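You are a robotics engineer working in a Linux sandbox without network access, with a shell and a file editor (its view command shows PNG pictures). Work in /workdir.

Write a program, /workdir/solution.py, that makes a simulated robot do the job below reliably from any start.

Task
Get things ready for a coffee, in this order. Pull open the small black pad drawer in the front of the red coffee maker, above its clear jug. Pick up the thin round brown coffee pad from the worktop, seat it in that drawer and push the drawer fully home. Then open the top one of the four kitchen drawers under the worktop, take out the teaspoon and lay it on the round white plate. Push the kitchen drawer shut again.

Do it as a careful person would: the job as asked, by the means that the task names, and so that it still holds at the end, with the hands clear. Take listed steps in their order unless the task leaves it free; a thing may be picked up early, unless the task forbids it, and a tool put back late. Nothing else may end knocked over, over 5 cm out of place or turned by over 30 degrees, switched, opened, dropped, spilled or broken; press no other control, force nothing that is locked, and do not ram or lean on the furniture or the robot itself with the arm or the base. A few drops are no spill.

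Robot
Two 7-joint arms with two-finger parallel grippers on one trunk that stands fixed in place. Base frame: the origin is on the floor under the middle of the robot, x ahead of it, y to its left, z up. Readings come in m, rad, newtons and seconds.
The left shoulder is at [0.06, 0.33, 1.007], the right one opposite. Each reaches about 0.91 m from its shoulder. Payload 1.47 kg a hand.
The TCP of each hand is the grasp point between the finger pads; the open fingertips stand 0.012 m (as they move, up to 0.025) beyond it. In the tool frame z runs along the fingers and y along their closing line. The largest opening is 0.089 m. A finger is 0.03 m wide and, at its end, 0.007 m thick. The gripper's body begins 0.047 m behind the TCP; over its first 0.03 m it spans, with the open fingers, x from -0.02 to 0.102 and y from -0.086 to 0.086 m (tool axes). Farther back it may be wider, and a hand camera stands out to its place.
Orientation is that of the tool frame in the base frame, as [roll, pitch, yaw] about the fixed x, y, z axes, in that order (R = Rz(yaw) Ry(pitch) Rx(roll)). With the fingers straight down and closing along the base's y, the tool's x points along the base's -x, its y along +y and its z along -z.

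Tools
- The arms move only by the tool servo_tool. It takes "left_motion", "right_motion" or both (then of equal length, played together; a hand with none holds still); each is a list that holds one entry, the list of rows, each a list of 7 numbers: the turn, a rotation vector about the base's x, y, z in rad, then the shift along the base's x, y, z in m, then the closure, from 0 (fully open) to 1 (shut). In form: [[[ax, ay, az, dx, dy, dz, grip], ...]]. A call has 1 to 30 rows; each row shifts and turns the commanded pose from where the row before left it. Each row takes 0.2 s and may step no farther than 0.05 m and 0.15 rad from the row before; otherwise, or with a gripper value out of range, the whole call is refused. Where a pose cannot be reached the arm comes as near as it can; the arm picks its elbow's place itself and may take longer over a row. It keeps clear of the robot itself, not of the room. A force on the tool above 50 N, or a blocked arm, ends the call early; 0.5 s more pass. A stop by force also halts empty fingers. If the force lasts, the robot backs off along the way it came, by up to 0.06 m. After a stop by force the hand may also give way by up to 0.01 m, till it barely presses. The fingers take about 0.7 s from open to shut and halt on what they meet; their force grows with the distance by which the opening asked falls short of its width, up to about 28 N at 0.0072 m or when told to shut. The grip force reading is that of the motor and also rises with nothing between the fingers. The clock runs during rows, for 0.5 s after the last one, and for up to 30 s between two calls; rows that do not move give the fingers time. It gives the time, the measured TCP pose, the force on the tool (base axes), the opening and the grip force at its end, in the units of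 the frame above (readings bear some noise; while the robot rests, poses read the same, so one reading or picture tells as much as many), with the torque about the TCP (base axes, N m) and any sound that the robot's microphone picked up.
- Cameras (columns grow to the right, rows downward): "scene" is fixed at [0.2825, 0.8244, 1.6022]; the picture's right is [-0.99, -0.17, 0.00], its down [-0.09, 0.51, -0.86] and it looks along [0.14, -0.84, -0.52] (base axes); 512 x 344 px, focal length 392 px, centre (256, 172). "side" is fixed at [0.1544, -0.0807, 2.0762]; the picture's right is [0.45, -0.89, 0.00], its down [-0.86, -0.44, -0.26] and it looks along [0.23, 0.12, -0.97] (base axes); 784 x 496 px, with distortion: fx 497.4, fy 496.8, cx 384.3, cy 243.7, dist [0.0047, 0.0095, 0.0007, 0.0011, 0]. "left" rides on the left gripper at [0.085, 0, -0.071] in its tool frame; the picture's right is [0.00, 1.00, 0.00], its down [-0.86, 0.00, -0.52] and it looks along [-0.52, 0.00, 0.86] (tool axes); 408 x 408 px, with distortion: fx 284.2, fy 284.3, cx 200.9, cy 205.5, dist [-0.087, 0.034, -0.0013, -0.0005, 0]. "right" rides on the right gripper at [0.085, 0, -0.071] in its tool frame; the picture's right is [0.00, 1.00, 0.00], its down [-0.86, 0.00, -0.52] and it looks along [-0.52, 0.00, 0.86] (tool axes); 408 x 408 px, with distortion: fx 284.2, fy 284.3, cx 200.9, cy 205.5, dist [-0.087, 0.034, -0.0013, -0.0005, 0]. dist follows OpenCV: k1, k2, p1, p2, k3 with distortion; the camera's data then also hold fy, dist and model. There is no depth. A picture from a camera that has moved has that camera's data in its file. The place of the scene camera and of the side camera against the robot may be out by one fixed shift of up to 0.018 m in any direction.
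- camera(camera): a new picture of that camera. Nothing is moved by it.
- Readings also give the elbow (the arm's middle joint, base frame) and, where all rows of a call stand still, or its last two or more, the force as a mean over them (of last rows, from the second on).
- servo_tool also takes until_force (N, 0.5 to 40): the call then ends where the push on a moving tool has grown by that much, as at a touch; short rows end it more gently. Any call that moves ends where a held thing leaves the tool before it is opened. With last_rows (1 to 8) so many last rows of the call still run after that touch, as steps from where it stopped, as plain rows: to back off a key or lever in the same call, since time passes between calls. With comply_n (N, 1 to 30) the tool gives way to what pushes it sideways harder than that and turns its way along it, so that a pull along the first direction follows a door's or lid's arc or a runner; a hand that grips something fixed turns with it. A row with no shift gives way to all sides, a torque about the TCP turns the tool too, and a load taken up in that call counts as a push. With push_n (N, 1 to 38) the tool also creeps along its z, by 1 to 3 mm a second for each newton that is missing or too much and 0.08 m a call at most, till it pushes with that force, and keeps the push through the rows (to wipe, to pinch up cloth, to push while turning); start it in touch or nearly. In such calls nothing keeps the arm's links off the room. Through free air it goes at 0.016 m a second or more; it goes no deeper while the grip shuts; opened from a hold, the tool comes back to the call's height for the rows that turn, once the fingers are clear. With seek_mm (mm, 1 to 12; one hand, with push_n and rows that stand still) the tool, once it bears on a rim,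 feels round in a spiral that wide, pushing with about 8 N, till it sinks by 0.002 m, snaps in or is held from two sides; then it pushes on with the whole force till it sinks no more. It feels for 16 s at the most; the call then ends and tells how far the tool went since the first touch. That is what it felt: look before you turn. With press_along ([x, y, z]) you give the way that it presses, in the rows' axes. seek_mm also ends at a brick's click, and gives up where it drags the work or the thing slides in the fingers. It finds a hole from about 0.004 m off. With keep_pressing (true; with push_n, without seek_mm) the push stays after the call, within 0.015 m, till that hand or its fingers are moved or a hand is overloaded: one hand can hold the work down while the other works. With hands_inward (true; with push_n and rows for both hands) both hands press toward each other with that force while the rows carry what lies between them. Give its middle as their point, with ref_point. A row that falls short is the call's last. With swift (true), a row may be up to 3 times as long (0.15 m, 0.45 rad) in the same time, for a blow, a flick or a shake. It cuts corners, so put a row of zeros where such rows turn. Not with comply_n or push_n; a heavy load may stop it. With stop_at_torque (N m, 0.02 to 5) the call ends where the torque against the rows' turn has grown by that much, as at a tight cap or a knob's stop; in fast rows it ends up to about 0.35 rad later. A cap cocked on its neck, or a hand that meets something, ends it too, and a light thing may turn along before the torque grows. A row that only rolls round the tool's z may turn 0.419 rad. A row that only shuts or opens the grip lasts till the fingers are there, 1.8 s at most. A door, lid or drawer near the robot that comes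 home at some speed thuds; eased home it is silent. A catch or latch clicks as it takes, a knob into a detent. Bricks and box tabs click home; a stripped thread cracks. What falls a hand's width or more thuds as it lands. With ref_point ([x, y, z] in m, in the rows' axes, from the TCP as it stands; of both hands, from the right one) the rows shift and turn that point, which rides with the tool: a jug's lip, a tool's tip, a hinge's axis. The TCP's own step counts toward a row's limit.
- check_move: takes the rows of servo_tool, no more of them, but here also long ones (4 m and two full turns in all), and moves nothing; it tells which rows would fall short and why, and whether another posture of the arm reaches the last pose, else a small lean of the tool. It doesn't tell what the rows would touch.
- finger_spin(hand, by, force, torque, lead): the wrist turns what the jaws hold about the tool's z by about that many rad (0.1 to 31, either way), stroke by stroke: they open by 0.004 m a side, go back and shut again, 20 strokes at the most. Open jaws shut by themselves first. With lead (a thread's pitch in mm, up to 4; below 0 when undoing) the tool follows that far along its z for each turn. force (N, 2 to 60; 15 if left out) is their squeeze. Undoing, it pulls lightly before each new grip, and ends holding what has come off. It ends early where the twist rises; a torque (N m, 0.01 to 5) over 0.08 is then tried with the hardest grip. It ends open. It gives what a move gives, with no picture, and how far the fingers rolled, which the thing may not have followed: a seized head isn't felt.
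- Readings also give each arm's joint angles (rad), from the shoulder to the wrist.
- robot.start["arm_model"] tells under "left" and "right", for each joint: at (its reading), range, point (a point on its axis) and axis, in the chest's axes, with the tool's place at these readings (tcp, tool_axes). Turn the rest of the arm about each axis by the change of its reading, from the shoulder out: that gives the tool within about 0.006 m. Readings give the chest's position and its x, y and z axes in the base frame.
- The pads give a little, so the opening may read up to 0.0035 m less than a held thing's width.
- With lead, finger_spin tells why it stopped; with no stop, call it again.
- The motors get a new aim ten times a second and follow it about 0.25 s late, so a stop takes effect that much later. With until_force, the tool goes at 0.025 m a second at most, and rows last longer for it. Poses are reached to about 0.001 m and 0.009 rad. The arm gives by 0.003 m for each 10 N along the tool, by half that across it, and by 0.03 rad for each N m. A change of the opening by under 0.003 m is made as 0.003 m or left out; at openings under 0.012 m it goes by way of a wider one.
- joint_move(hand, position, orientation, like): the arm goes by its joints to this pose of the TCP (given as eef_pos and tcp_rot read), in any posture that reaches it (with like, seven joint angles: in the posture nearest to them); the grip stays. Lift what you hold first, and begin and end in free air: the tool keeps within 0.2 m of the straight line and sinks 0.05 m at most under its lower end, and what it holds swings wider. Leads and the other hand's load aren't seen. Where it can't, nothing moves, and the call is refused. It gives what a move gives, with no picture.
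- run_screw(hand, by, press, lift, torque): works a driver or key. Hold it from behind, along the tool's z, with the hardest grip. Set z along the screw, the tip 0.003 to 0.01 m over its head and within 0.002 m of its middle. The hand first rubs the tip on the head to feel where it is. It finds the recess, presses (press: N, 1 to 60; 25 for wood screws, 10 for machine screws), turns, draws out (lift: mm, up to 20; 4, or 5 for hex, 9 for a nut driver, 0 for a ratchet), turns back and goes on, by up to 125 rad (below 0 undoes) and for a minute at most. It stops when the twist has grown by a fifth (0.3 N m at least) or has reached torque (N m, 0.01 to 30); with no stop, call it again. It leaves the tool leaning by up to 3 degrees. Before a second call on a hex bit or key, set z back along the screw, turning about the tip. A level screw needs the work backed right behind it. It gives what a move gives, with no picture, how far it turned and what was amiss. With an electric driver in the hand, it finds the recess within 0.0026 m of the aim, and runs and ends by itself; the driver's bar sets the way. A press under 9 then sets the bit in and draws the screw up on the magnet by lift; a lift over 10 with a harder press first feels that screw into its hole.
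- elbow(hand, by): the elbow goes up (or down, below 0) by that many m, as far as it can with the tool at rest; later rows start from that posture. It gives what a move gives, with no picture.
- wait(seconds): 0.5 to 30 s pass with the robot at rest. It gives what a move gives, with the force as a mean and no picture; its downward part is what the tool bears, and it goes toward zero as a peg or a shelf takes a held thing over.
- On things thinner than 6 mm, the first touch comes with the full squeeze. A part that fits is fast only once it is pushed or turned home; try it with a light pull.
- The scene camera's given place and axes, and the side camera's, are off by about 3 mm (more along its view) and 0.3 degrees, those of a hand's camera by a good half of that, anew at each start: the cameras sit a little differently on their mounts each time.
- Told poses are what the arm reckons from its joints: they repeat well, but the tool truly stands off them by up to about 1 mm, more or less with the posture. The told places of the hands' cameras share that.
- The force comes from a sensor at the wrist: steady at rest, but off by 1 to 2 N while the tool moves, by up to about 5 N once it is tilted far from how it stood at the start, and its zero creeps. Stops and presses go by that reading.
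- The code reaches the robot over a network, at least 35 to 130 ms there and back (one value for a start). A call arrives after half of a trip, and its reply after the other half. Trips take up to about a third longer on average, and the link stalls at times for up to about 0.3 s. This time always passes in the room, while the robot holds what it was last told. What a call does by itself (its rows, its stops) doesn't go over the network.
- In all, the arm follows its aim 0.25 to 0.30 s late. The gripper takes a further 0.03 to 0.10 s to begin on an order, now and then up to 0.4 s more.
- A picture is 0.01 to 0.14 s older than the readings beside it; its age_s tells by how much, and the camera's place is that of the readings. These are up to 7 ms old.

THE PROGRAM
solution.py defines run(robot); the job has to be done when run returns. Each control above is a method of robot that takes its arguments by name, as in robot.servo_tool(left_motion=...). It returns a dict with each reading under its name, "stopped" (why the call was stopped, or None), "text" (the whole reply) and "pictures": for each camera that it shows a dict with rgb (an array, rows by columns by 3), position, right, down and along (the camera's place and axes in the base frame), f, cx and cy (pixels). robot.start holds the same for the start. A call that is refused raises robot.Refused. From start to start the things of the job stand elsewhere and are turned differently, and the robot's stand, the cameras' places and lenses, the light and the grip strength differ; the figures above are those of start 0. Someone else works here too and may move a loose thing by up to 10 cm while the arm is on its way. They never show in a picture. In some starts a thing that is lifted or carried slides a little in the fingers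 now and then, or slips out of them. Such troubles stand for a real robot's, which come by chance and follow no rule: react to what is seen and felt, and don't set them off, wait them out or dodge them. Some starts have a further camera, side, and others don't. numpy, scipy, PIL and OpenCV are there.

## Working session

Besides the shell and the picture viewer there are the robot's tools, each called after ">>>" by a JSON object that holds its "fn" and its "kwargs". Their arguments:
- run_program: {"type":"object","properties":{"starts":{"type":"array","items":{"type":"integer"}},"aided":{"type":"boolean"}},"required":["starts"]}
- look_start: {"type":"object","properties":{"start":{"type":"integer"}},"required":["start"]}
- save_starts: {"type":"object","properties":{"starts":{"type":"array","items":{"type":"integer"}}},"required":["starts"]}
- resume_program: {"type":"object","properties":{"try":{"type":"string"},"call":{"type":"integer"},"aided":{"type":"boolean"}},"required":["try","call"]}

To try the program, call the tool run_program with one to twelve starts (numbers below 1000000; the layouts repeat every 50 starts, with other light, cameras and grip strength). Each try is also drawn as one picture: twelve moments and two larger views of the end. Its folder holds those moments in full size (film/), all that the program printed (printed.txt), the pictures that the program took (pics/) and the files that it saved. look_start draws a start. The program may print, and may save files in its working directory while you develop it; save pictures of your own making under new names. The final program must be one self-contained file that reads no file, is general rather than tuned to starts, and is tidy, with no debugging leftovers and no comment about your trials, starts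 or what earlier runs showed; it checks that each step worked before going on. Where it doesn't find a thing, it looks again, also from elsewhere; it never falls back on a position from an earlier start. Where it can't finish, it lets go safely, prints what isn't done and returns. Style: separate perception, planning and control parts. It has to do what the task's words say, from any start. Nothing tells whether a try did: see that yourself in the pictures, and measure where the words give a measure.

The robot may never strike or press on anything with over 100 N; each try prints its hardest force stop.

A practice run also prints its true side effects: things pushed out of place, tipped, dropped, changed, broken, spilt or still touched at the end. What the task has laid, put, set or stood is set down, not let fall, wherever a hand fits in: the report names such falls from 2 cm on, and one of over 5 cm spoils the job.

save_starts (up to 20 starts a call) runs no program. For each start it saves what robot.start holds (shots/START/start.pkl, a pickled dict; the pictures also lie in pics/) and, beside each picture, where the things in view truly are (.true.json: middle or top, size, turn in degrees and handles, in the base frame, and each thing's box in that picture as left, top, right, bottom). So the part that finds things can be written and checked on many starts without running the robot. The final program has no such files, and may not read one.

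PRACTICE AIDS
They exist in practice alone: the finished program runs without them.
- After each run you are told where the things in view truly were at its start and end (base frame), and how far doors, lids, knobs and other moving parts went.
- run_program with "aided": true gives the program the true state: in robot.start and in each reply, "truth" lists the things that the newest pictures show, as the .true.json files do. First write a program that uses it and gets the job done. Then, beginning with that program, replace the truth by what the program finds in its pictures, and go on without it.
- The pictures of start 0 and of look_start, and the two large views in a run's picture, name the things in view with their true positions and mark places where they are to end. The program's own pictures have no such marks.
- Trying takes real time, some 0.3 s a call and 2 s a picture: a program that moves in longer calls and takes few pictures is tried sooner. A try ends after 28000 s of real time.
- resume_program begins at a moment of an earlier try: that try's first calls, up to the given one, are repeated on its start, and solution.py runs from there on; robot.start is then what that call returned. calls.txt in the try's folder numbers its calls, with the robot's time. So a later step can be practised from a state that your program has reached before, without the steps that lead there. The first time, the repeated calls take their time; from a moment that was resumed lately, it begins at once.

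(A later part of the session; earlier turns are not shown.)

```bash
cd /workdir; cat src/c_perception.py
```

```text
# ======================================================================================
# Perception: finding things in pictures
# ======================================================================================

class View:
    """A picture with the geometry of its camera. A hand's camera has part of it hidden by that hand."""

    def __init__(self, picture, tool=None, width=None):
        self.colour = np.log(picture["rgb"].astype(np.float32) + 6)
        self.eye = np.array(picture["position"], float)
        self.axes = np.array([picture["right"], picture["down"], picture["along"]], float)
        self.focal = np.array([picture["f"], picture.get("fy", picture["f"])], float)
        self.centre = np.array([picture["cx"], picture["cy"]], float)
        self.distortion = np.array(picture.get("dist", np.zeros(5)), float)
        self.open = np.zeros(self.colour.shape[:2], np.uint8)
        self.open[2:-2, 2:-2] = 1
        if tool is not None:
            for part in hand_in_view(width):
                self.paint(self.open, tool.carry(part), 0)

    def project(self, points):
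        local = (points - self.eye) @ self.axes.T
        x, y = np.moveaxis(local[..., :2] / np.maximum(local[..., 2:], 1e-3), -1, 0)
        k1, k2, p1, p2, k3 = self.distortion
        square = np.minimum(x * x + y * y, 2.0)
        scale = 1 + square * (k1 + square * (k2 + square * k3)) + 2 * np.clip(p1 * y + p2 * x, -0.1, 0.1)
        return np.stack([x * scale + p2 * square, y * scale + p1 * square], -1) * self.focal + self.centre

    def on_level(self, pixels, height):
        """The points at that height which the pixels show."""
        matrix = np.array([[self.focal[0], 0, self.centre[0]], [0, self.focal[1], self.centre[1]], [0, 0, 1]])
        flat = cv2.undistortPoints(np.reshape(pixels, (-1, 1, 2)).astype(float), matrix, self.distortion)[:, 0]
        rays = np.column_stack([flat, np.ones(len(flat))]) @ self.axes
        return self.eye + rays * (height - self.eye[2]) / np.minimum(rays[:, 2:], -1e-3)

    def paint(self, mask, points, value):
        """Fill what the convex body with these corners covers."""
        corners = np.round(16 * np.clip(self.project(points), -20000, 20000)).astype(np.int32)
        cv2.fillConvexPoly(mask, cv2.convexHull(corners), value, shift=4)

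    def within(self, points):
        """The same view, but with only that in sight which the convex body with these corners covers."""
        part, covered = copy(self), np.zeros_like(self.open)
        self.paint(covered, points, 1)
        part.open = self.open * covered
        return part

    def read(self, image, points):
        """An image's values where the points appear, and whether they are in sight."""
        pixels = np.clip(self.project(points), -9, 9999).astype(np.float32).reshape(-1, points.shape[-2], 2)
        values = cv2.remap(image.astype(np.float32, copy=False), pixels, None, cv2.INTER_LINEAR, borderMode=cv2.BORDER_REPLICATE)
        seen = cv2.remap(self.open, pixels, None, cv2.INTER_NEAREST) > 0
        return values.reshape(points.shape[:-1] + image.shape[2:]), seen.reshape(points.shape[:-1])

    @property
    def brightness(self):
        return self.colour.mean(axis=2)

    @property
    def warmth(self):
        return self.colour[..., 0] - self.colour[..., 2]

    @property
    def redness(self):
        return self.colour[..., 0] - self.colour[..., 1]


def grid(frame, xs, ys):
    """Points of a frame's level plane; rows go along x, columns along y."""
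    return frame.to_base(np.stack(np.meshgrid(xs, ys, [0.0], indexing="ij"), -1)[:, :, 0])


def blur(image, spread):
    return cv2.GaussianBlur(np.asarray(image, np.float32), (0, 0), spread)


def find_worktop(pairs):
    """The worktop's front edge, or None, from pairs of views that were taken a short way apart.

    Its speckles look alike in both views only when they are taken to lie at the right height."""
    def sweep(first, second):
        pixels = np.stack(np.meshgrid(*map(np.arange, first.open.shape[::-1])), -1)
        rays = first.on_level(pixels, first.eye[2] - 1).reshape(*first.open.shape, 3) - first.eye
        one, two = (blur(view.brightness, 0.7) - blur(view.brightness, 2.0) for view in (first, second))
        one, two = (np.clip(detail / np.sqrt(blur(detail ** 2, 2.0) + 1e-5), -2, 2) for detail in (one, two))
        for height in heights:
            other, seen = second.read(two, first.eye + rays * (first.eye[2] - height))
            yield ((blur(one * other, 4.0) / np.sqrt(blur(one ** 2, 4.0) * blur(other ** 2, 4.0) + 1e-3)) * seen * first.open)[::3, ::3]

    heights = np.arange(0.7, 1.1, 0.005)
    volumes = [np.array(list(sweep(*pair))) for pair in pairs]
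    support = sum(np.maximum(volume - 0.4, 0).sum(axis=(1, 2)) for volume in volumes)
    level = np.argmax(support)
    height = np.average(heights, weights=np.maximum(support - 0.6 * support[level], 0) * (np.abs(heights - heights[level]) < 0.02))
    points = []
    for (first, _), volume in zip(pairs, volumes):
        level_here = (volume[level] > 0.5) & (np.abs(volume.argmax(0) - level) <= 2)
        level_here = ndimage.binary_opening(level_here, np.ones((5, 5)))
        points.append(first.on_level(3 * np.argwhere(level_here)[:, ::-1], height) if level_here.any() else np.zeros((0, 3)))
    points = np.vstack(points)
    if len(points) < 500:
        return None
    edges = []
    for heading in rad(np.arange(-90, 90.1, 0.5)):
        counts, bins = np.histogram(points @ towards(heading), np.arange(0, 1.2, 0.004))
        before = np.concatenate([[0], np.cumsum(counts)])
        step = before[10:] - 3 * before[:-10]
        edges.append((step.max(), bins[step.argmax()], heading))
    _, distance, heading = max(edges)
    return Frame(distance * towards(heading) + height * UP, heading)


def climb(score, steps):
    """The offsets, each of about the size of its step, at which the score is highest; and that score."""
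    simplex = np.vstack([np.zeros(len(steps)), np.diag(steps)])
    best = optimize.minimize(lambda offsets: -score(offsets), simplex[0], method="Nelder-Mead",
                             options=dict(initial_simplex=simplex, xatol=1e-4, fatol=1e-5))
    return best.x, -best.fun


def across(view, line):
    """Unit vectors that cross a line (second last axis) squarely as the view shows it."""
    vectors = np.cross(np.gradient(line, axis=-2), line - view.eye)
    return vectors / np.linalg.norm(vectors, axis=-1, keepdims=True)


def refine_edge(views, kitchen):
    """Move the worktop's edge to where its grey face meets the cream of the units below."""
    views = [view for view in views if kitchen.to_local(view.eye)[0] < -0.08]
    if not views:
        return kitchen
    images = [blur(view.warmth + 0.3 * view.brightness, 0.8) for view in views]
    kitchen = kitchen.moved((0, np.mean([kitchen.to_local(view.eye)[1] for view in views]), 0))
    line = np.linspace((0, -0.7, -WORKTOP_THICKNESS), (0, 0.7, -WORKTOP_THICKNESS), 140)

    def frame(inward, swing):
        return Frame(kitchen.to_base((inward, 0, 0)), kitchen.heading + swing)

    def score(offsets):
        points, total = frame(*offsets).to_base(line), 0.0
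        for view, image in zip(views, images):
            step = across(view, points) * np.linalg.norm(points - view.eye, axis=1, keepdims=True) * 1.5 / view.focal[0]
            (under, over), seen = view.read(image, np.array([points + step, points - step]))
            total += np.sum(np.clip(under - over, -0.25, 0.25) * seen.all(0))
        return total

    kitchen = frame(*max(product(np.arange(-0.02, 0.03, 0.002), rad(np.arange(-2, 2.1, 0.4))), key=score))
    return frame(*climb(score, (0.001, 0.002))[0])


def handle_contrast(view, image, lines):
    """How much darker and greyer than their surroundings handles with these middle lines are."""
    offsets = BAR_RADIUS * across(view, lines)
    (left, inner_left, inner_right, right), seen = view.read(image, np.array([lines + share * offsets for share in (-1.5, -0.6, 0.6, 1.5)]))
    contrast = np.clip(left - inner_left, -0.4, 0.4) + np.clip(right - inner_right, -0.4, 0.4)
    return np.mean((contrast - 0.5 * np.minimum(np.abs(left - right), 0.8)) * seen.all(0), axis=-1)


def handle_images(views):
    return [blur(view.brightness + view.warmth, 0.6) for view in views]


def find_handle(views, kitchen):
    """The top one of the four handles that stand in a column under the worktop, or None."""
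    places = np.array([(x, y, -BAR_DEPTH) for x in (-0.008, -0.004, 0, 0.004) for y in np.arange(-1.0, 1.0, 0.004)])
    column = HANDLE_LINE - DRAWER_PITCH * np.arange(4)[:, None, None] * UP
    lines = kitchen.to_base(places[:, None, None] + column)
    scores = [handle_contrast(view, image, lines).mean(1).reshape(4, -1).max(0) for view, image in zip(views, handle_images(views))]
    score = np.max(scores, axis=0)
    return kitchen.moved((0, places[score.argmax(), 1], -BAR_DEPTH)) if score.max() > 0.11 else None


def refine_handle(views, handle):
    """The handle's place from near views, or None if they do not show it there."""
    images = handle_images(views)

    def score(offsets):
        return sum(handle_contrast(view, image, handle.to_base(HANDLE_LINE + np.asarray(offsets)[..., None, :])) for view, image in zip(views, images))

    trials = np.array(list(product(np.arange(-0.016, 0.0161, 0.002), repeat=3)))
    handle = handle.moved(trials[score(trials).argmax()])
    offsets, best = climb(score, (0.001, 0.001, 0.001))
    return handle.moved(offsets) if best > 0.1 * len(views) else None


def find_drawer(views, handle):
    """The handle's place somewhere along the drawer's runner, or None."""
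    outs = np.arange(0, DRAWER_TRAVEL, 0.003)
    lines = handle.to_base(HANDLE_LINE - outs[:, None, None] * (1, 0, 0))
    score = sum(handle_contrast(view, image, lines) for view, image in zip(views, handle_images(views)))
    return refine_handle(views, handle.moved((-outs[score.argmax()], 0, 0)))


def outline(view, corners):
    """Points along the outline that a convex body shows, and steps of one pixel outward from them."""
    pixels = view.project(corners).astype(np.float32)
    hull = cv2.convexHull(pixels, returnPoints=False)[:, 0]
    hull = np.append(hull, hull[0])
    way = np.append(0, np.cumsum(np.linalg.norm(np.diff(pixels[hull], axis=0), axis=1)))
    places = np.linspace(0, way[-1], int(np.clip(way[-1] / 5, 24, 200)))
    points = np.column_stack([np.interp(places, way, coordinate) for coordinate in corners[hull].T])
    steps = across(view, points) * ((points - view.eye) @ view.axes[2] / view.focal[0])[:, None]
    return points, steps * np.sign(np.sum(steps * (points - corners.mean(0))))


def fit_outline(views, images, bodies, frame, freedom, spreads):
    """Move a frame till the outlines of its convex bodies lie where the images fall from 1 to 0.

    freedom holds the rows of (x, y, z, heading) along which it may move; spreads are the
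    blurs in pixels, from coarse to fine. Also gives the share of the outline that is borne out."""
    def moved(offsets):
        change = np.asarray(offsets) @ freedom
        return Frame(frame.to_base(change[:3]), frame.heading + change[3])

    def falls(offsets):
        there, found = moved(offsets), []
        for view, image, probe in zip(views, blurred, probes):
            (inside, outside), seen = view.read(image, there.to_base(probe))
            found.append((inside - outside)[seen.all(0)])
        return np.concatenate(found)

    for spread in spreads:
        blurred, probes = [blur(image, spread) for image in images], []
        for view in views:
            points, steps = map(np.vstack, zip(*(outline(view, frame.to_base(body)) for body in bodies)))
            probes.append(frame.to_local(np.array([points - 1.5 * spread * steps, points + 1.5 * spread * steps])))
        frame = moved(climb(lambda offsets: np.clip(falls(offsets), -0.2, 1).sum(), np.full(len(freedom), 0.002 * spread))[0])
    return frame, falls(np.zeros(len(freedom)))


SLIDING = np.eye(4)[:2]
FREE = np.diag([1.0, 1.0, 1.0, 6.0])


def red_image(view):
    red, green = np.exp(view.colour[..., 0]), np.exp(view.colour[..., 1] + np.median(view.redness))
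    plain = view.redness - np.median(view.redness) > 0.9
    return np.clip((red - green) / (np.median((red - green)[plain]) if plain.sum() > 50 else 100), 0, 1.2)


def find_maker(views, kitchen):
    """The coffee maker: the place on the worktop where its build covers red in all views. Or None."""
    places = grid(kitchen, np.arange(0.06, 0.5, 0.015), np.arange(-1.0, 1.0, 0.015)).reshape(-1, 3)
    inside = np.vstack([0.75 * body[::3] + 0.25 * body.mean(0) for body in MAKER_BODIES])
    images, fits = [red_image(view) for view in views], []
    for heading in kitchen.heading + rad([0, -20, 20, -40, 40]):
        points = places[:, None] + inside @ turn("z", heading).T
        cover = sum(np.mean((red - 0.5) * seen, axis=1) for red, seen in (view.read(image > 0.5, points) for view, image in zip(views, images)))
        if cover.max() > 0.2:
            fits.append(fit_outline(views, images, MAKER_BODIES, Frame(places[cover.argmax()], heading), FREE[[0, 1, 3]], (6, 3)))
    return max(fits, key=lambda fit: fit[1].sum())[0] if fits else None


def refine_maker(views, maker):
    """The coffee maker's place from near views, or None if they do not show it there."""
    maker, found = fit_outline(views, [red_image(view) for view in views], MAKER_BODIES, maker, FREE, (10, 5, 2, 1))
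    return maker if np.sum(found > 0.3) > 50 * len(views) and np.mean(found > 0.3) > 0.3 else None


def dark_image(view):
    return np.clip(1.7 - 2.2 * np.exp(view.colour.max(axis=2) - np.median(view.brightness)), 0, 1) * (red_image(view) < 0.2)


def find_basket(view, maker):
    """The frame of the black pad drawer, somewhere along its runner, or None."""
    dark, free = dark_image(view), view.open.copy()
    view.paint(free, maker.to_base(MAKER_BODIES[1]), 0)
    evidence = (np.maximum(dark, brown_image(view)) - 0.6) * free
    fits = []
    for out in np.arange(0, BASKET_TRAVEL + 0.005, 0.002):
        covered = np.zeros_like(free)
        for body in BASKET_BODIES:
            view.paint(covered, maker.moved((-out, 0, 0)).to_base(body), 1)
        fits.append((np.sum(evidence * covered), np.sum(free * covered), out))
    score, area, out = max(fits)
    if score < 0.05 * area or area < 300:
        return None
    basket = maker.moved((-out, 0, 0))
    return basket if out < 0.06 else fit_outline([view], [dark], BASKET_BODIES, basket, SLIDING, (2, 1))[0]


def find_disc(view, image, radius, frame, spans):
    """The middle of the circle in the frame's level round which the image falls most, and by how much.

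    spans are the ranges of x and y to search. Rim that is out of sight counts against a circle."""
    step = min(0.003, radius / 20)
    points = grid(frame, *(np.arange(low - radius, high + radius, step) for low, high in spans))
    values, seen = view.read(image, points)
    seen = ndimage.binary_erosion(seen, iterations=2)
    slopes = -4 * np.array(np.gradient(blur(values, 1.0))) * seen
    slopes /= np.maximum(1, np.hypot(*slopes))
    offsets = np.mgrid[-1 - int(radius / step):2 + int(radius / step), -1 - int(radius / step):2 + int(radius / step)]
    lengths = np.maximum(np.hypot(*offsets), 1)
    ring = np.maximum(0, 1.5 - np.abs(lengths - radius / step))
    ring /= ring.sum()
    fall = sum(cv2.filter2D(slope, -1, ring * offset / lengths, borderType=cv2.BORDER_CONSTANT) for slope, offset in zip(slopes, offsets))
    fall /= 0.3 + 0.7 * cv2.filter2D(seen.astype(np.float32), -1, ring, borderType=cv2.BORDER_CONSTANT)
    return points[np.unravel_index(fall.argmax(), fall.shape)], fall.max()


def brown_image(view):
    warmth, redness, brightness = (blur(image, 0.7) - np.median(image) for image in (view.warmth, view.redness, view.brightness))
    return (np.clip(warmth / 0.4, 0, 1) * np.clip(redness / 0.04 - 1, 0, 1) * np.clip((0.42 - redness) / 0.08, 0, 1)
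            * np.clip((warmth - 1.4 * redness) / 0.04, 0, 1) * (brightness > -1.25))


def find_pad(view, support, spans, least):
    """The point under the middle of the pad that lies on the level of the support, or None."""
    image = brown_image(view)
    middle, fall = find_disc(view, image, PAD_RADIUS, support.moved((0, 0, PAD_THICKNESS / 2)), spans)
    if fall < least:
        return None
    return fit_outline([view], [image], [PAD_BODY], Frame(middle - PAD_THICKNESS / 2 * UP, 0.0), SLIDING, (2, 1))[0].origin


def in_sight(view, points, screens):
    seen = view.read(view.open, points)[1]
    for screen in screens:
        seen &= ~screen.hides(view.eye, points, 0.004)
    return seen


FINE = 0.0012  # the mesh of the grids in which edges are looked for


def edge_field(view, points, seen):
    """The edges in a grid that are sharper than its grain, as complex numbers.

    Their size is up to 1, and their angle twice that of the slope, so that both sides of a line agree."""
    nearest = tuple(ndimage.distance_transform_edt(~seen, return_distances=False, return_indices=True))
    values = view.read(blur(view.brightness, 0.5), points)[0][nearest]
    slopes = np.dot(np.stack(np.gradient(values - blur(values, 2.0)), -1), (1, 1j))
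    grain = 0.025 + 0.002 * cv2.medianBlur(np.clip(1000 * np.abs(slopes), 0, 255).astype(np.uint8)[nearest], 51)
    return seen * slopes ** 2 / (np.abs(slopes) ** 2 + grain ** 2)


def find_rims(view, worktop, pad, screens):
    """Points on the rims of whatever stands near the pad: long sharp edges other than its own."""
    points = grid(Frame(pad + 0.02 * UP, worktop.heading), *2 * [np.arange(-0.12, 0.12, FINE)])
    itself = view.read(view.within(pad + PAD_BODY * (1.05, 1.05, 1)).open, points)[0] > 0
    seen = ndimage.binary_erosion(in_sight(view, points, screens) & ~itself & (worktop.to_local(points)[..., 0] > 0.015), iterations=2)
    edges = edge_field(view, points, seen)
    lines, _ = ndimage.label((np.abs(ndimage.gaussian_filter(edges, 3)) > 0.2) & (np.abs(edges) > 0.45), np.ones((3, 3)))
    apart = np.linalg.norm((points - pad)[..., :2], axis=-1) > PAD_RADIUS + 0.015
    return points[(lines > 0) & np.isin(lines, lines[apart])]


def white_image(view):
    return np.min(view.colour - np.median(view.colour, axis=(0, 1)), axis=2) / 0.4


def find_plate(view, worktop, spans, least):
    """The point on the worktop under the middle of the white plate, or None."""
    image = white_image(view)
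    middle, fall = find_disc(view, image, PLATE_RADIUS, worktop.moved((0, 0, PLATE_RIM)), spans)
    if fall < least:
        return None
    return fit_outline([view], [image], [PLATE_BODY], Frame(middle - PLATE_RIM * UP, 0.0), SLIDING, (2, 1))[0].origin


def spoon_outline():
    """Points all round the spoon's edge."""
    side = SPOON * (1, -1, 1)
    corners = np.vstack([SPOON, side[-2::-1]])
    way = np.append(0, np.cumsum(np.linalg.norm(np.diff(corners, axis=0), axis=1)))
    return np.column_stack([np.interp(np.arange(0, way[-1], 0.0025), way, coordinate) for coordinate in corners.T])


def mean_under(image, weights):
    return cv2.filter2D(image.astype(np.float32), -1, weights / weights.sum(), borderType=cv2.BORDER_CONSTANT)


def match_spoon(view, support, spans, screens):
    """The best score and frame for a spoon: edges along its handle and all over its bowl, but none round it."""
    points = grid(support.moved((0, 0, 0.007)), *(np.arange(low, high, FINE) for low, high in spans))
    seen = ndimage.binary_erosion(in_sight(view, points, screens), iterations=2)
    if seen.sum() < 400:
        return None
    edges = edge_field(view, points, seen)
    sharp = np.abs(edges) - np.median(np.abs(edges[seen])) * seen
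    matches = []
    for heading in rad(np.arange(0, 360, 4)):
        x, y = np.tensordot(turn("z", -heading)[:2, :2], FINE * np.mgrid[-82:83, -82:83], 1)
        beyond = np.maximum(np.abs(y) - np.interp(x, SPOON[:, 0], SPOON[:, 1]), np.abs(x) - SPOON[-1, 0])
        lengthwise = -(edges * np.exp(-2j * heading)).real
        handle = mean_under(lengthwise, (beyond < 0.0015) & (x < 0.022))
        left, right = (mean_under(sharp, (beyond < 0.0015) & (x > 0.026) & (side * y > 0.004)) for side in (1, -1))
        beside = mean_under(sharp, (beyond > 0.005) & (beyond < 0.012))
        onward = np.maximum(*(mean_under(lengthwise, (np.abs(y) < 0.004) & (np.abs(x - end) < 0.01)) for end in (-0.087, 0.087)))
        scores = (0.3 * handle + 0.15 * (left + right) + 0.8 * np.min([handle, left, right], axis=0)
                  - 0.7 * beside - 0.4 * np.maximum(onward, 0))
        middle = points[np.unravel_index(scores.argmax(), scores.shape)]
        matches.append((scores.max(), Frame(middle - 0.007 * UP, support.heading + heading)))
    return max(matches, key=lambda match: match[0])


def fit_spoon(view, spoon, screens):
    """Move the spoon a little, till its outline lies along edges."""
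    line = spoon_outline()
    points = spoon.to_base(line)
    steps = across(view, points) * ((points - view.eye) @ view.axes[2] / view.focal[0])[:, None]
    seen, image = in_sight(view, points, screens), blur(view.brightness, 0.7)

    def score(offsets):
        offsets = np.asarray(offsets)[..., None, :]
        there = spoon.to_base(line + offsets * (1, 1, 0) + offsets[..., 2:] * np.cross(UP, line) / 0.06)
        (one, two), _ = view.read(image, np.array([there - steps, there + steps]))
        return np.sum(np.minimum(np.abs(one - two) / 0.2, 1) * seen, axis=-1) / max(seen.sum(), 1)

    trials = np.array(list(product(np.arange(-4, 5) * 0.0015, np.arange(-5, 6) * 0.0008, np.arange(-4, 5) * 0.001)))
    first = trials[np.argmax(score(trials) - 8 * np.linalg.norm(trials, axis=1))]
    x, y, swing = first + climb(lambda offsets: score(first + offsets), np.full(3, 0.0005))[0]
    return Frame(spoon.to_base((x, y, 0)), spoon.heading + swing / 0.06)


def find_spoon(views, support, spans, screens, least):
    """The frame of the spoon that lies on the level of the support, from the best of the views; or None."""
    matches = [(match, view) for view in views if (match := match_spoon(view, support, spans, screens))]
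    (score, spoon), view = max(matches, key=lambda entry: entry[0][0], default=((0, None), None))
    return fit_spoon(view, spoon, screens) if score >= least else None
```

```bash
cd /workdir; cat src/d_scene.py src/d_spoon.py
```

```text
@dataclass
class Scene:
    """What has been found so far."""
    kitchen: Frame = None
    maker: Frame = None
    handle: Frame = None
    plate: np.ndarray = None  # the middle of its floor
    basket_out: float = 0.0
    drawer_out: float = 0.0

    def basket(self):
        return self.maker.moved((-self.basket_out, 0, 0))

    def drawer(self):
        return self.handle.moved((-self.drawer_out, 0, 0))

    def obstacles(self, travelling=False):
        """While the arm travels, the fingers keep clear of everything as well."""
        boxes = self.fixtures() + self.basket_boxes() + self.drawer_boxes()
        return [replace(box, exempt=0) for box in boxes] if travelling else boxes

    def fixtures(self):
        kitchen, wide = self.kitchen, FRONT_HALF_WIDTH
        boxes = [Box(kitchen, (0, -3, -WORKTOP_THICKNESS), (1, 3, 0), FINGERTIP_BALLS),
                 Box(kitchen, (0, -3, 0), (1, 3, LOW_THINGS), FINGER_BALLS),
                 Box(kitchen, (CUPBOARD_SETBACK, -3, CUPBOARD_HEIGHT), (1, 3, 2))]
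        spans = [(-3, 3)]
        if self.maker:
            place = kitchen.to_local(self.maker.origin)[1]
            spans = [(-3, place - 0.3), (place + 0.3, 3)]
            boxes += self.maker_boxes()
        boxes += [Box(kitchen, (APPLIANCE_SETBACK, low, 0), (1, high, APPLIANCE_HEIGHT)) for low, high in spans]
        if self.handle is None:
            return boxes + [Box(kitchen, (-0.015, -3, -1), (1, 3, 0))]
        return boxes + [Box(self.handle, (-0.01, -3, -1), (1, -wide, FRONT_TOP)),
                        Box(self.handle, (-0.01, wide, -1), (1, 3, FRONT_TOP)),
                        Box(self.handle, (-0.01, -wide, -1), (1, wide, -FRONT_TOP - 0.04))]

    def maker_boxes(self):
        return [Box(self.maker, *part, FINGERTIP_BALLS) for part in (MAKER_BASE, MAKER_HEAD, MAKER_JUG, MAKER_TANK)]

    def basket_boxes(self):
        return [Box(self.basket(), *part, FINGER_BALLS) for part in (BASKET_BOWL, BASKET_TAB)] if self.maker else []

    def drawer_boxes(self):
        if self.handle is None:
            return []
        return [Box(self.drawer(), *part) for part in (DRAWER_BAR, *DRAWER_WALLS)] + [Box(self.drawer(), *DRAWER_BOTTOM, FINGER_BALLS)]

    def screens(self, point):
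        """What may hide things that lie near the point, in the drawer or on the worktop."""
        if self.in_drawer(point):
            return self.fixtures()[:1] + [Box(self.drawer(), *wall) for wall in DRAWER_WALLS]
        return self.maker_boxes() + self.basket_boxes() + self.beside(point)

    def beside(self, point):
        """The plate as an obstacle, if the point lies beside it on the worktop."""
        if self.plate is None or abs(self.kitchen.to_local(point)[2]) > PLATE_FLOOR / 2:
            return []
        half = np.array([PLATE_RADIUS, PLATE_RADIUS * np.tan(rad(15)), PLATE_RIM - PLATE_FLOOR])
        return [Box(Frame(self.plate, heading), -half, half) for heading in rad(np.arange(0, 180, 30))]

    def settled(self, spoon):
        """The spoon's frame, raised if it lies across the plate's rim."""
        radii = np.linalg.norm(spoon.to_base(SPOON_OUTLINE) - self.plate, axis=1)
        if radii.min() < PLATE_RADIUS - 0.005 < radii.max():
            return Frame(np.append(spoon.origin[:2], self.plate[2] + (PLATE_RIM - PLATE_FLOOR) / 2), spoon.heading)
        return spoon

    def spans(self, point, reach):
        """The ranges of x and y, from the point, that the drawer's floor or the worktop has within reach of it."""
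        if self.in_drawer(point):
            x, y, _ = self.drawer().to_local(point)
            spans = (TRAY_FRONT - x, TRAY_BACK - x), (-TRAY_HALF_WIDTH - y, TRAY_HALF_WIDTH - y)
        else:
            spans = (-self.kitchen.to_local(point)[0], 1), (-1, 1)
        return [(max(low + 0.005, -reach), min(high - 0.005, reach)) for low, high in spans]

    def under_basket(self, point):
        x, y, _ = self.basket().to_local(point)
        return x > TAB_END and abs(y) < 0.1

    def gap(self):
        """The width of the opening between the kitchen drawer's front and the worktop."""
        return self.drawer_out - FRONT_BACK

    def in_drawer(self, point):
        return point[2] < self.kitchen.origin[2] - WORKTOP_THICKNESS

    def too_deep(self, point):
        """How far a point in the drawer lies behind the place where a hand gets at it best."""
        return self.handle.to_local(point)[0] + min(0.1, self.gap() / 2 - 0.03) if self.in_drawer(point) else 0.0

    def ground_under(self, point):
        """Where a thing comes to lie that is let go at this point: on the worktop, or else in the drawer."""
        x, y, z = self.kitchen.to_local(point)
        return self.kitchen.to_base((x, y, 0 if x > 0 and z > 0 else TRAY_FLOOR - BAR_DEPTH))

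    def drawer_room(self):
        """How far the kitchen drawer can come out before it nears the robot's own stand."""
        outs = np.arange(0.0, DRAWER_TRAVEL, 0.002)
        outline = [(FRONT_FACE, y, -FRONT_TOP) for y in np.linspace(-FRONT_HALF_WIDTH, FRONT_HALF_WIDTH, 61)]
        free = [STAND[0].distance(self.handle.moved((-out, 0, 0)).to_base(outline)).min() > 0.008 for out in outs]
        return float(outs[np.argmin(free + [False]) - 1])


def lowest_corner(axes, width):
    """How far the lowest corner of the fingertips lies under their middle."""
    return FINGER_HALF_WIDTH * abs(axes[2, 0]) + width / 2 * abs(axes[2, 1])


def tips_at(point, axes, width):
    """The pose that has the middle of the fingertips at the point."""
    return Pose(np.asarray(point, float), axes).backed(finger_reach(width))


TIGHTEST, EASY, ROOMY = 0.003, 0.009, 0.02  # clearances of the hand


def cramp(clearance):
    """The penalty for having no more room than that."""
    return 3 * np.square(np.maximum(0, 1 - clearance / ROOMY)) + 10 * np.square(np.maximum(0, 1 - clearance / EASY))


def parking_options(hand, shoulder):
    side = np.sign(shoulder[1])
    return [Option(hand, [Pose(shoulder + 0.3 * towards(side * rad(swing)) + 0.26 * UP, tool_axes(side * rad(swing), 0, rad(roll)))],
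                   FULL_OPENING, abs(swing - 70) / 40) for swing, roll in product((50, 70, 90), (-90, 0, 90))]


def viewing_options(mounts, target, eyes, heading):
    """Poses that aim a hand's camera at the target from one of the eyes; earlier eyes are better."""
    options = []
    for (hand, mount), (rank, eye), roll in product(mounts.items(), enumerate(eyes), (0, -35, 35, 180, 145, -145)):
        along = (target - eye) / np.linalg.norm(target - eye)
        right = np.cross(towards(heading) + 0.5 * UP, along)
        right /= np.linalg.norm(right)
        axes = np.column_stack([right, np.cross(along, right), along]) @ turn("z", rad(roll)) @ mount.axes.T
        options.append(Option(hand, [Pose(eye - axes @ mount.position, axes)], FULL_OPENING,
                              0.8 * rank + abs(np.sin(rad(roll)))))
    return options


def clear_eyes(place, points, screens):
    """Places in the frame from which a camera looks down on the points past the screens, the steepest first."""
    eyes = [0.27 * turn("z", rad(aside)) @ turn("y", rad(elevation)) @ (-1, 0, 0)
            for elevation, aside in product((68, 55, 45, 37, 30, 24, 19), (0, -25, 25))]
    hidden = [np.any([screen.hides(place.to_base(eye), points, 0.01) for screen in screens], axis=0).sum() for eye in eyes]
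    return [eyes[index] for index in np.argsort(hidden, kind="stable")[:9]]


def tab_options(scene, end):
    """Pinch the pad drawer's tab by its sides and slide it till it is that far out."""
    options = []
    for hand, lean, roll in product(HANDS, rad([45, 60, 75]), rad([0, 180])):
        tips = np.array([TAB_ROOT - 0.005 - FINGER_HALF_WIDTH * np.cos(lean), 0, TAB_HEIGHT - 0.012 * np.cos(lean)])
        first, last = (tips_at(scene.maker.to_base(tips - (out, 0, 0)), tool_axes(scene.maker.heading, lean, roll), TAB_WIDTH)
                       for out in (scene.basket_out, end))
        options.append(Option(hand, [first.backed(0.07), first, last, last.backed(0.06)], 0.062,
                              abs(lean - rad(60)), dict(thickness=TAB_WIDTH)))
    return options


def pad_hold(point, heading, lean, roll):
    """The pose in which the fingers hold a level pad by its edge; the point is under the pad's middle."""
    axes = tool_axes(heading, lean, roll)
    ahead = FINGER_HALF_WIDTH * np.cos(lean) * min(1.0, lean / rad(25)) * 0.75
    tips = point + (lowest_corner(axes, 0) + 0.001) * UP + ahead * towards(heading)
    return tips_at(tips, axes, 2 * PAD_RADIUS)


PAD_OPENING = 0.082
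PAD_RELEASE = 0.0145  # over the basket's floor: deeper down, the fingers have no room to open


def finger_room(hold, rims):
    """How far fingers that shut on the pad in this pose stay from low things with these points on their rims."""
    balls = np.vstack([hand_balls(width)[:FINGER_BALLS] for width in (2 * PAD_RADIUS, PAD_OPENING)])
    ways = hold.carry(balls[:, :3])[:, None] - rims
    return (np.linalg.norm(np.maximum(ways, (-np.inf, -np.inf, 0)), axis=-1) - balls[:, 3:]).min(initial=1.0)


def pad_options(scene, pad, rims):
    """Take the pad by its edge, and carry it up beside the basket and into it, nearly level."""
    basket, options = scene.basket(), []
    x, y, _ = basket.to_local(pad)
    corner = np.array((min(x, -0.03), np.copysign(max(abs(y), 0.16), y), 0))
    for swing, roll, lean, tip in product(rad(np.arange(-90, 91, 22.5)), rad([0, 180]), rad([25, 35, 45, 55]), rad([0, 12])):
        hold, low = (pad_hold(point, basket.heading + swing, lean - tip, roll) for point in (pad, basket.to_base(corner + 0.06 * UP)))
        high, over, seat = (pad_hold(basket.to_base(point), basket.heading, lean, roll) for point in (
            corner + (BASKET_RIM + 0.025) * UP, (BASKET_RIM + 0.02) * UP, (BASKET_FLOOR + PAD_RELEASE) * UP))
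        lifted, room = hold.shifted(0.045 * UP), finger_room(hold, rims)
        if room > TIGHTEST:
            options += [Option(hand, [lifted, hold, lifted, low, high, over, seat], PAD_OPENING,
                               0.5 * abs(swing) + 2 * tip + lean + cramp(room)) for hand in HANDS]
    return options


def roomy_place(scene, pad, rims):
    """The nearest place on the worktop that the pad can slide to and has room round it, or as good a one as there is."""
    places = grid(Frame(pad, scene.kitchen.heading), *2 * [np.arange(-0.1, 0.101, 0.01)]).reshape(-1, 3)
    places = places[np.linalg.norm(places - pad, axis=1) > 0.025]
    ways = pad + np.linspace(0, 1, 6)[:, None, None] * (places - pad)
    room = np.linalg.norm((ways[:, :, None] - rims[::10])[..., :2], axis=-1).min(-1, initial=0.08)
    room[-1] = np.minimum(room[-1], 1.2 * scene.kitchen.to_local(places)[:, 0])
    room[-1] = np.minimum(room[-1], distances(places + BASKET_FLOOR * UP, scene.basket_boxes() + scene.maker_boxes()))
    worth = room[-1] - 0.2 * np.linalg.norm(places - pad, axis=1) - (room[:-1].min(0) < min(room[0, 0], PAD_RADIUS + 0.005))
    return places[worth.argmax()]


def dragging_options(scene, pad, goal):
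    """Put the shut fingers on top of the pad and slide it to the goal."""
    options = []
    for hand, swing, lean, roll in product(HANDS, rad([-45, 0, 45]), rad([15, 35, 55]), rad([0, 180])):
        axes = tool_axes(scene.kitchen.heading + swing, lean, roll)
        ahead = FINGER_HALF_WIDTH * np.cos(lean) * towards(scene.kitchen.heading + swing)
        first, last = (tips_at(point + ahead + (PAD_THICKNESS + lowest_corner(axes, 0)) * UP, axes, 0.0) for point in (pad, goal))
        options.append(Option(hand, [first.shifted(0.05 * UP), first, last, last.shifted(0.04 * UP)], 0.0, abs(swing) + lean))
    return options


RIM_FREE = 0.145  # from so far out on, a hand gets at the drawer's front from above
HANDLE_FREE = 0.2  # up to so far out, a hand gets at the handle from the front
WIDE_OPEN = 0.42


def handle_options(scene, end):
    """Take the drawer's handle from the front and slide it till it is that far out."""
    options = []
    for hand, lean, roll, swing in product(HANDS, rad([55, 65, 75]), rad([90, -90]), rad([-40, -20, 0, 20, 40])):
        axes = tool_axes(scene.handle.heading, lean, roll) @ turn("y", swing)
        first, last = (Pose(scene.handle.to_base((-out, 0, 0)), axes).backed(0.004) for out in (scene.drawer_out, end))
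        options.append(Option(hand, [first.backed(0.07), first, last, last.backed(0.06)], 0.04,
                              abs(swing), dict(thickness=2 * BAR_RADIUS)))
    return options


def rim_options(scene, end):
    """Take the upper edge of the drawer's front from above and slide it till it is that far out."""
    options = []
    for hand, lean, roll, along in product(HANDS, rad([-20, 0, 20]), rad([0, 180]), np.linspace(-0.18, 0.18, 7)):
        axes = tool_axes(scene.handle.heading + rad(90), lean, roll)
        first, last = (Pose(scene.handle.to_base(((FRONT_FACE + FRONT_BACK) / 2 - out, along, FRONT_TOP + 0.006)), axes)
                       for out in (scene.drawer_out, end))
        options.append(Option(hand, [first.shifted(0.08 * UP), first, last, last.shifted(0.08 * UP)], 0.045,
                              1.5 * abs(lean) + 3 * abs(along), dict(thickness=FRONT_BACK - FRONT_FACE)))
    return options


SPOON_OPENING = 0.026
CLEAR_HEIGHT = 0.045  # of the fingertips over the worktop, once they are out of the drawer
CARRY_HEIGHT = 0.085  # so that a spoon which sags in the fingers still passes over the plate's rim
LANE = TRAY_HALF_WIDTH - 0.08  # no farther from the drawer's middle does the spoon cross the worktop's edge


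def hand_clearance(poses, balls, boxes):
    return (distances(poses.carry(balls[:, :3]), boxes) - balls[:, 3]).min(-1)


def stacked(poses):
    return Pose(np.array([pose.position for pose in poses]), np.array([pose.axes for pose in poses]))


def way_out(scene, pose, balls):
    """Poses from one in the drawer up to the clear height, on the clearest way; or None.

    The hand rises level by level, and between levels may shift across the gap and turn."""
    first = pose.backed(0.016 / -pose.axes[2, 2])
    rise = max(0.001, scene.kitchen.origin[2] + CLEAR_HEIGHT - first.carry(balls[:FINGERTIP_BALLS, :3])[:, 2].min())
    rises = np.linspace(0, rise, 2 + int(rise / 0.015))
    shifts, turns = np.arange(-44, 13) * 0.005, rad(np.arange(-9, 10) * 10)
    axes = np.array([first.turned(angle).axes for angle in turns])
    effort = 0.012 * np.arange(-6, 7)[:, None] ** 2 + 0.24 * np.arange(-1, 2) ** 2
    boxes, costs = scene.obstacles(), []
    for level in rises:
        if costs:
            before = ndimage.grey_erosion(costs[-1], structure=-effort, mode="constant", cval=np.inf)
        else:
            before = np.where((shifts[:, None] == 0) & (turns == 0), 0.0, np.inf)
        cells = np.nonzero(np.isfinite(before))
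        free = hand_clearance(Pose(first.position + level * UP + shifts[cells[0], None] * scene.kitchen.inward,
                                   axes[cells[1]]), balls, boxes)
        before[cells] += np.where(free > TIGHTEST, cramp(free), np.inf)
        if not np.isfinite(before).any():
            return None
        costs.append(before)
    way, cell = [], np.unravel_index(costs[-1].argmin(), costs[-1].shape)
    for index in reversed(range(len(rises))):
        way.append(first.shifted(rises[index] * UP + shifts[cell[0]] * scene.kitchen.inward).turned(turns[cell[1]]))
        around = np.pad(costs[index - 1], ((6, 6), (1, 1)), constant_values=np.inf)[cell[0]:cell[0] + 13, cell[1]:cell[1] + 3]
        cell = np.add(cell, np.unravel_index((around + effort).argmin(), effort.shape)) - (6, 1)
    return [pose] + way[::-1]


def rest_of(way, pose):
    """The poses of a rising or falling way that still lie ahead of this pose."""
    sign = np.sign(way[-1].position[2] - way[0].position[2])
    return [ahead for ahead in way[:-1] if sign * (ahead.position[2] - pose.position[2]) > 0.003] + way[-1:]


class Pinch(namedtuple("Pinch", "along lean side roll twist")):
    """A hold on the spoon: so far from its middle, leaning along it and to its side.

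    With a twist, the closing fingers first turn the spoon by that much."""

    def held(self, spoon):
        """Where the spoon lies once the fingers have shut on it."""
        return Frame(spoon.to_base((self.along, 0, 0)), spoon.heading + self.twist).moved((-self.along, 0, 0))

    def pose(self, held):
        axes = Rotation.from_rotvec(self.side * held.inward).as_matrix() @ tool_axes(held.heading, self.lean, self.roll)
        ahead = 0.6 * FINGER_HALF_WIDTH * np.cos(self.lean) * np.clip(self.lean / rad(25), -1, 1)
        tips = (self.along + ahead, 0.005 * np.tan(self.side), lowest_corner(axes, SPOON_OPENING))
        return tips_at(held.to_base(tips), axes, SPOON_OPENING)

    def penalty(self):
        return 30 * abs(self.along + 0.012) + abs(self.lean) + 3 * abs(self.side) + 4 * abs(self.twist)


PLAIN_PINCHES = [Pinch(along, lean, 0.0, roll, 0.0)
                 for along, lean, roll in product((-0.012, -0.028, 0.005), rad([0, -15, 15, -30, 30]), rad([0, 180]))]
AWKWARD_PINCHES = [Pinch(*values) for values in product((-0.012, -0.028, 0.005), rad(np.arange(-40, 41, 10)),
                                                        rad(np.arange(-16, 17, 8)), rad([0, 180]), rad(np.arange(-24, 25, 12)))]


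def pinch_sketches(scene, spoon, pinches, least):
    """Pinches that the hand has room for, each with a rough way to the plate to judge the reach by."""
    poses = [pinch.pose(pinch.held(spoon)) for pinch in pinches]
    free = hand_clearance(stacked(poses), hand_balls(SPOON_OPENING), scene.obstacles() + scene.beside(spoon.origin))
    penalties = np.array([pinch.penalty() for pinch in pinches]) + cramp(free)
    options = []
    for index in [index for index in np.argsort(penalties) if free[index] > least][:60]:
        for hand, swing in product(HANDS, rad([-75, 0, 75])):
            laid = pinches[index].pose(Frame(scene.plate, spoon.heading + swing))
            options.append(Option(hand, [poses[index], poses[index].shifted(0.2 * UP), laid], SPOON_OPENING,
                                  penalties[index], dict(hold=pinches[index])))
    return options


def carrying_options(scene, spoon, pinch):
    """Go in to the pinch and out again, and carry the spoon to the plate, never over the floor."""
    held = pinch.held(spoon)
    hold = pinch.pose(held)
    outline = (held.to_base(SPOON_OUTLINE) - hold.position) @ hold.axes
    balls = hand_balls(SPOON_OPENING)
    if scene.in_drawer(spoon.origin):
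        way = way_out(scene, hold, np.vstack([balls, np.column_stack([outline, np.zeros(len(outline))])]))
    else:
        way = [hold.shifted(rise * UP) for rise in (0, 0.025, CLEAR_HEIGHT)]
    if way is None:
        return []
    top, options = way[-1].shifted((CARRY_HEIGHT - CLEAR_HEIGHT) * UP), []
    penalty = pinch.penalty() + cramp(hand_clearance(stacked(way), balls, scene.obstacles()).min())
    x, _, z = scene.handle.to_local(top.position)
    lane = np.clip(scene.handle.to_local(scene.plate)[1], -LANE, LANE)
    crossing = scene.handle.to_base([(-0.04, lane, z), (0.06, lane, z)]) if x < 0 else []
    for hand, swing in product(HANDS, rad(np.arange(-120, 121, 20))):
        heading = held.heading + hold.gap_to(top)[1][2] + swing
        laid = pinch.pose(Frame(scene.plate, heading))
        stops = [top.position, *crossing, np.append(laid.position[:2], top.position[2])]
        carry = [Pose(stop, top.axes).turned(angle) for stop, angle in zip(stops, np.linspace(0, swing, len(stops)))]
        options.append(Option(hand, way[::-1] + way[1:] + carry + [laid], SPOON_OPENING, penalty + 0.3 * abs(swing),
                              dict(hold=pinch, way=way, carry=carry, heading=heading)))
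    return options
```

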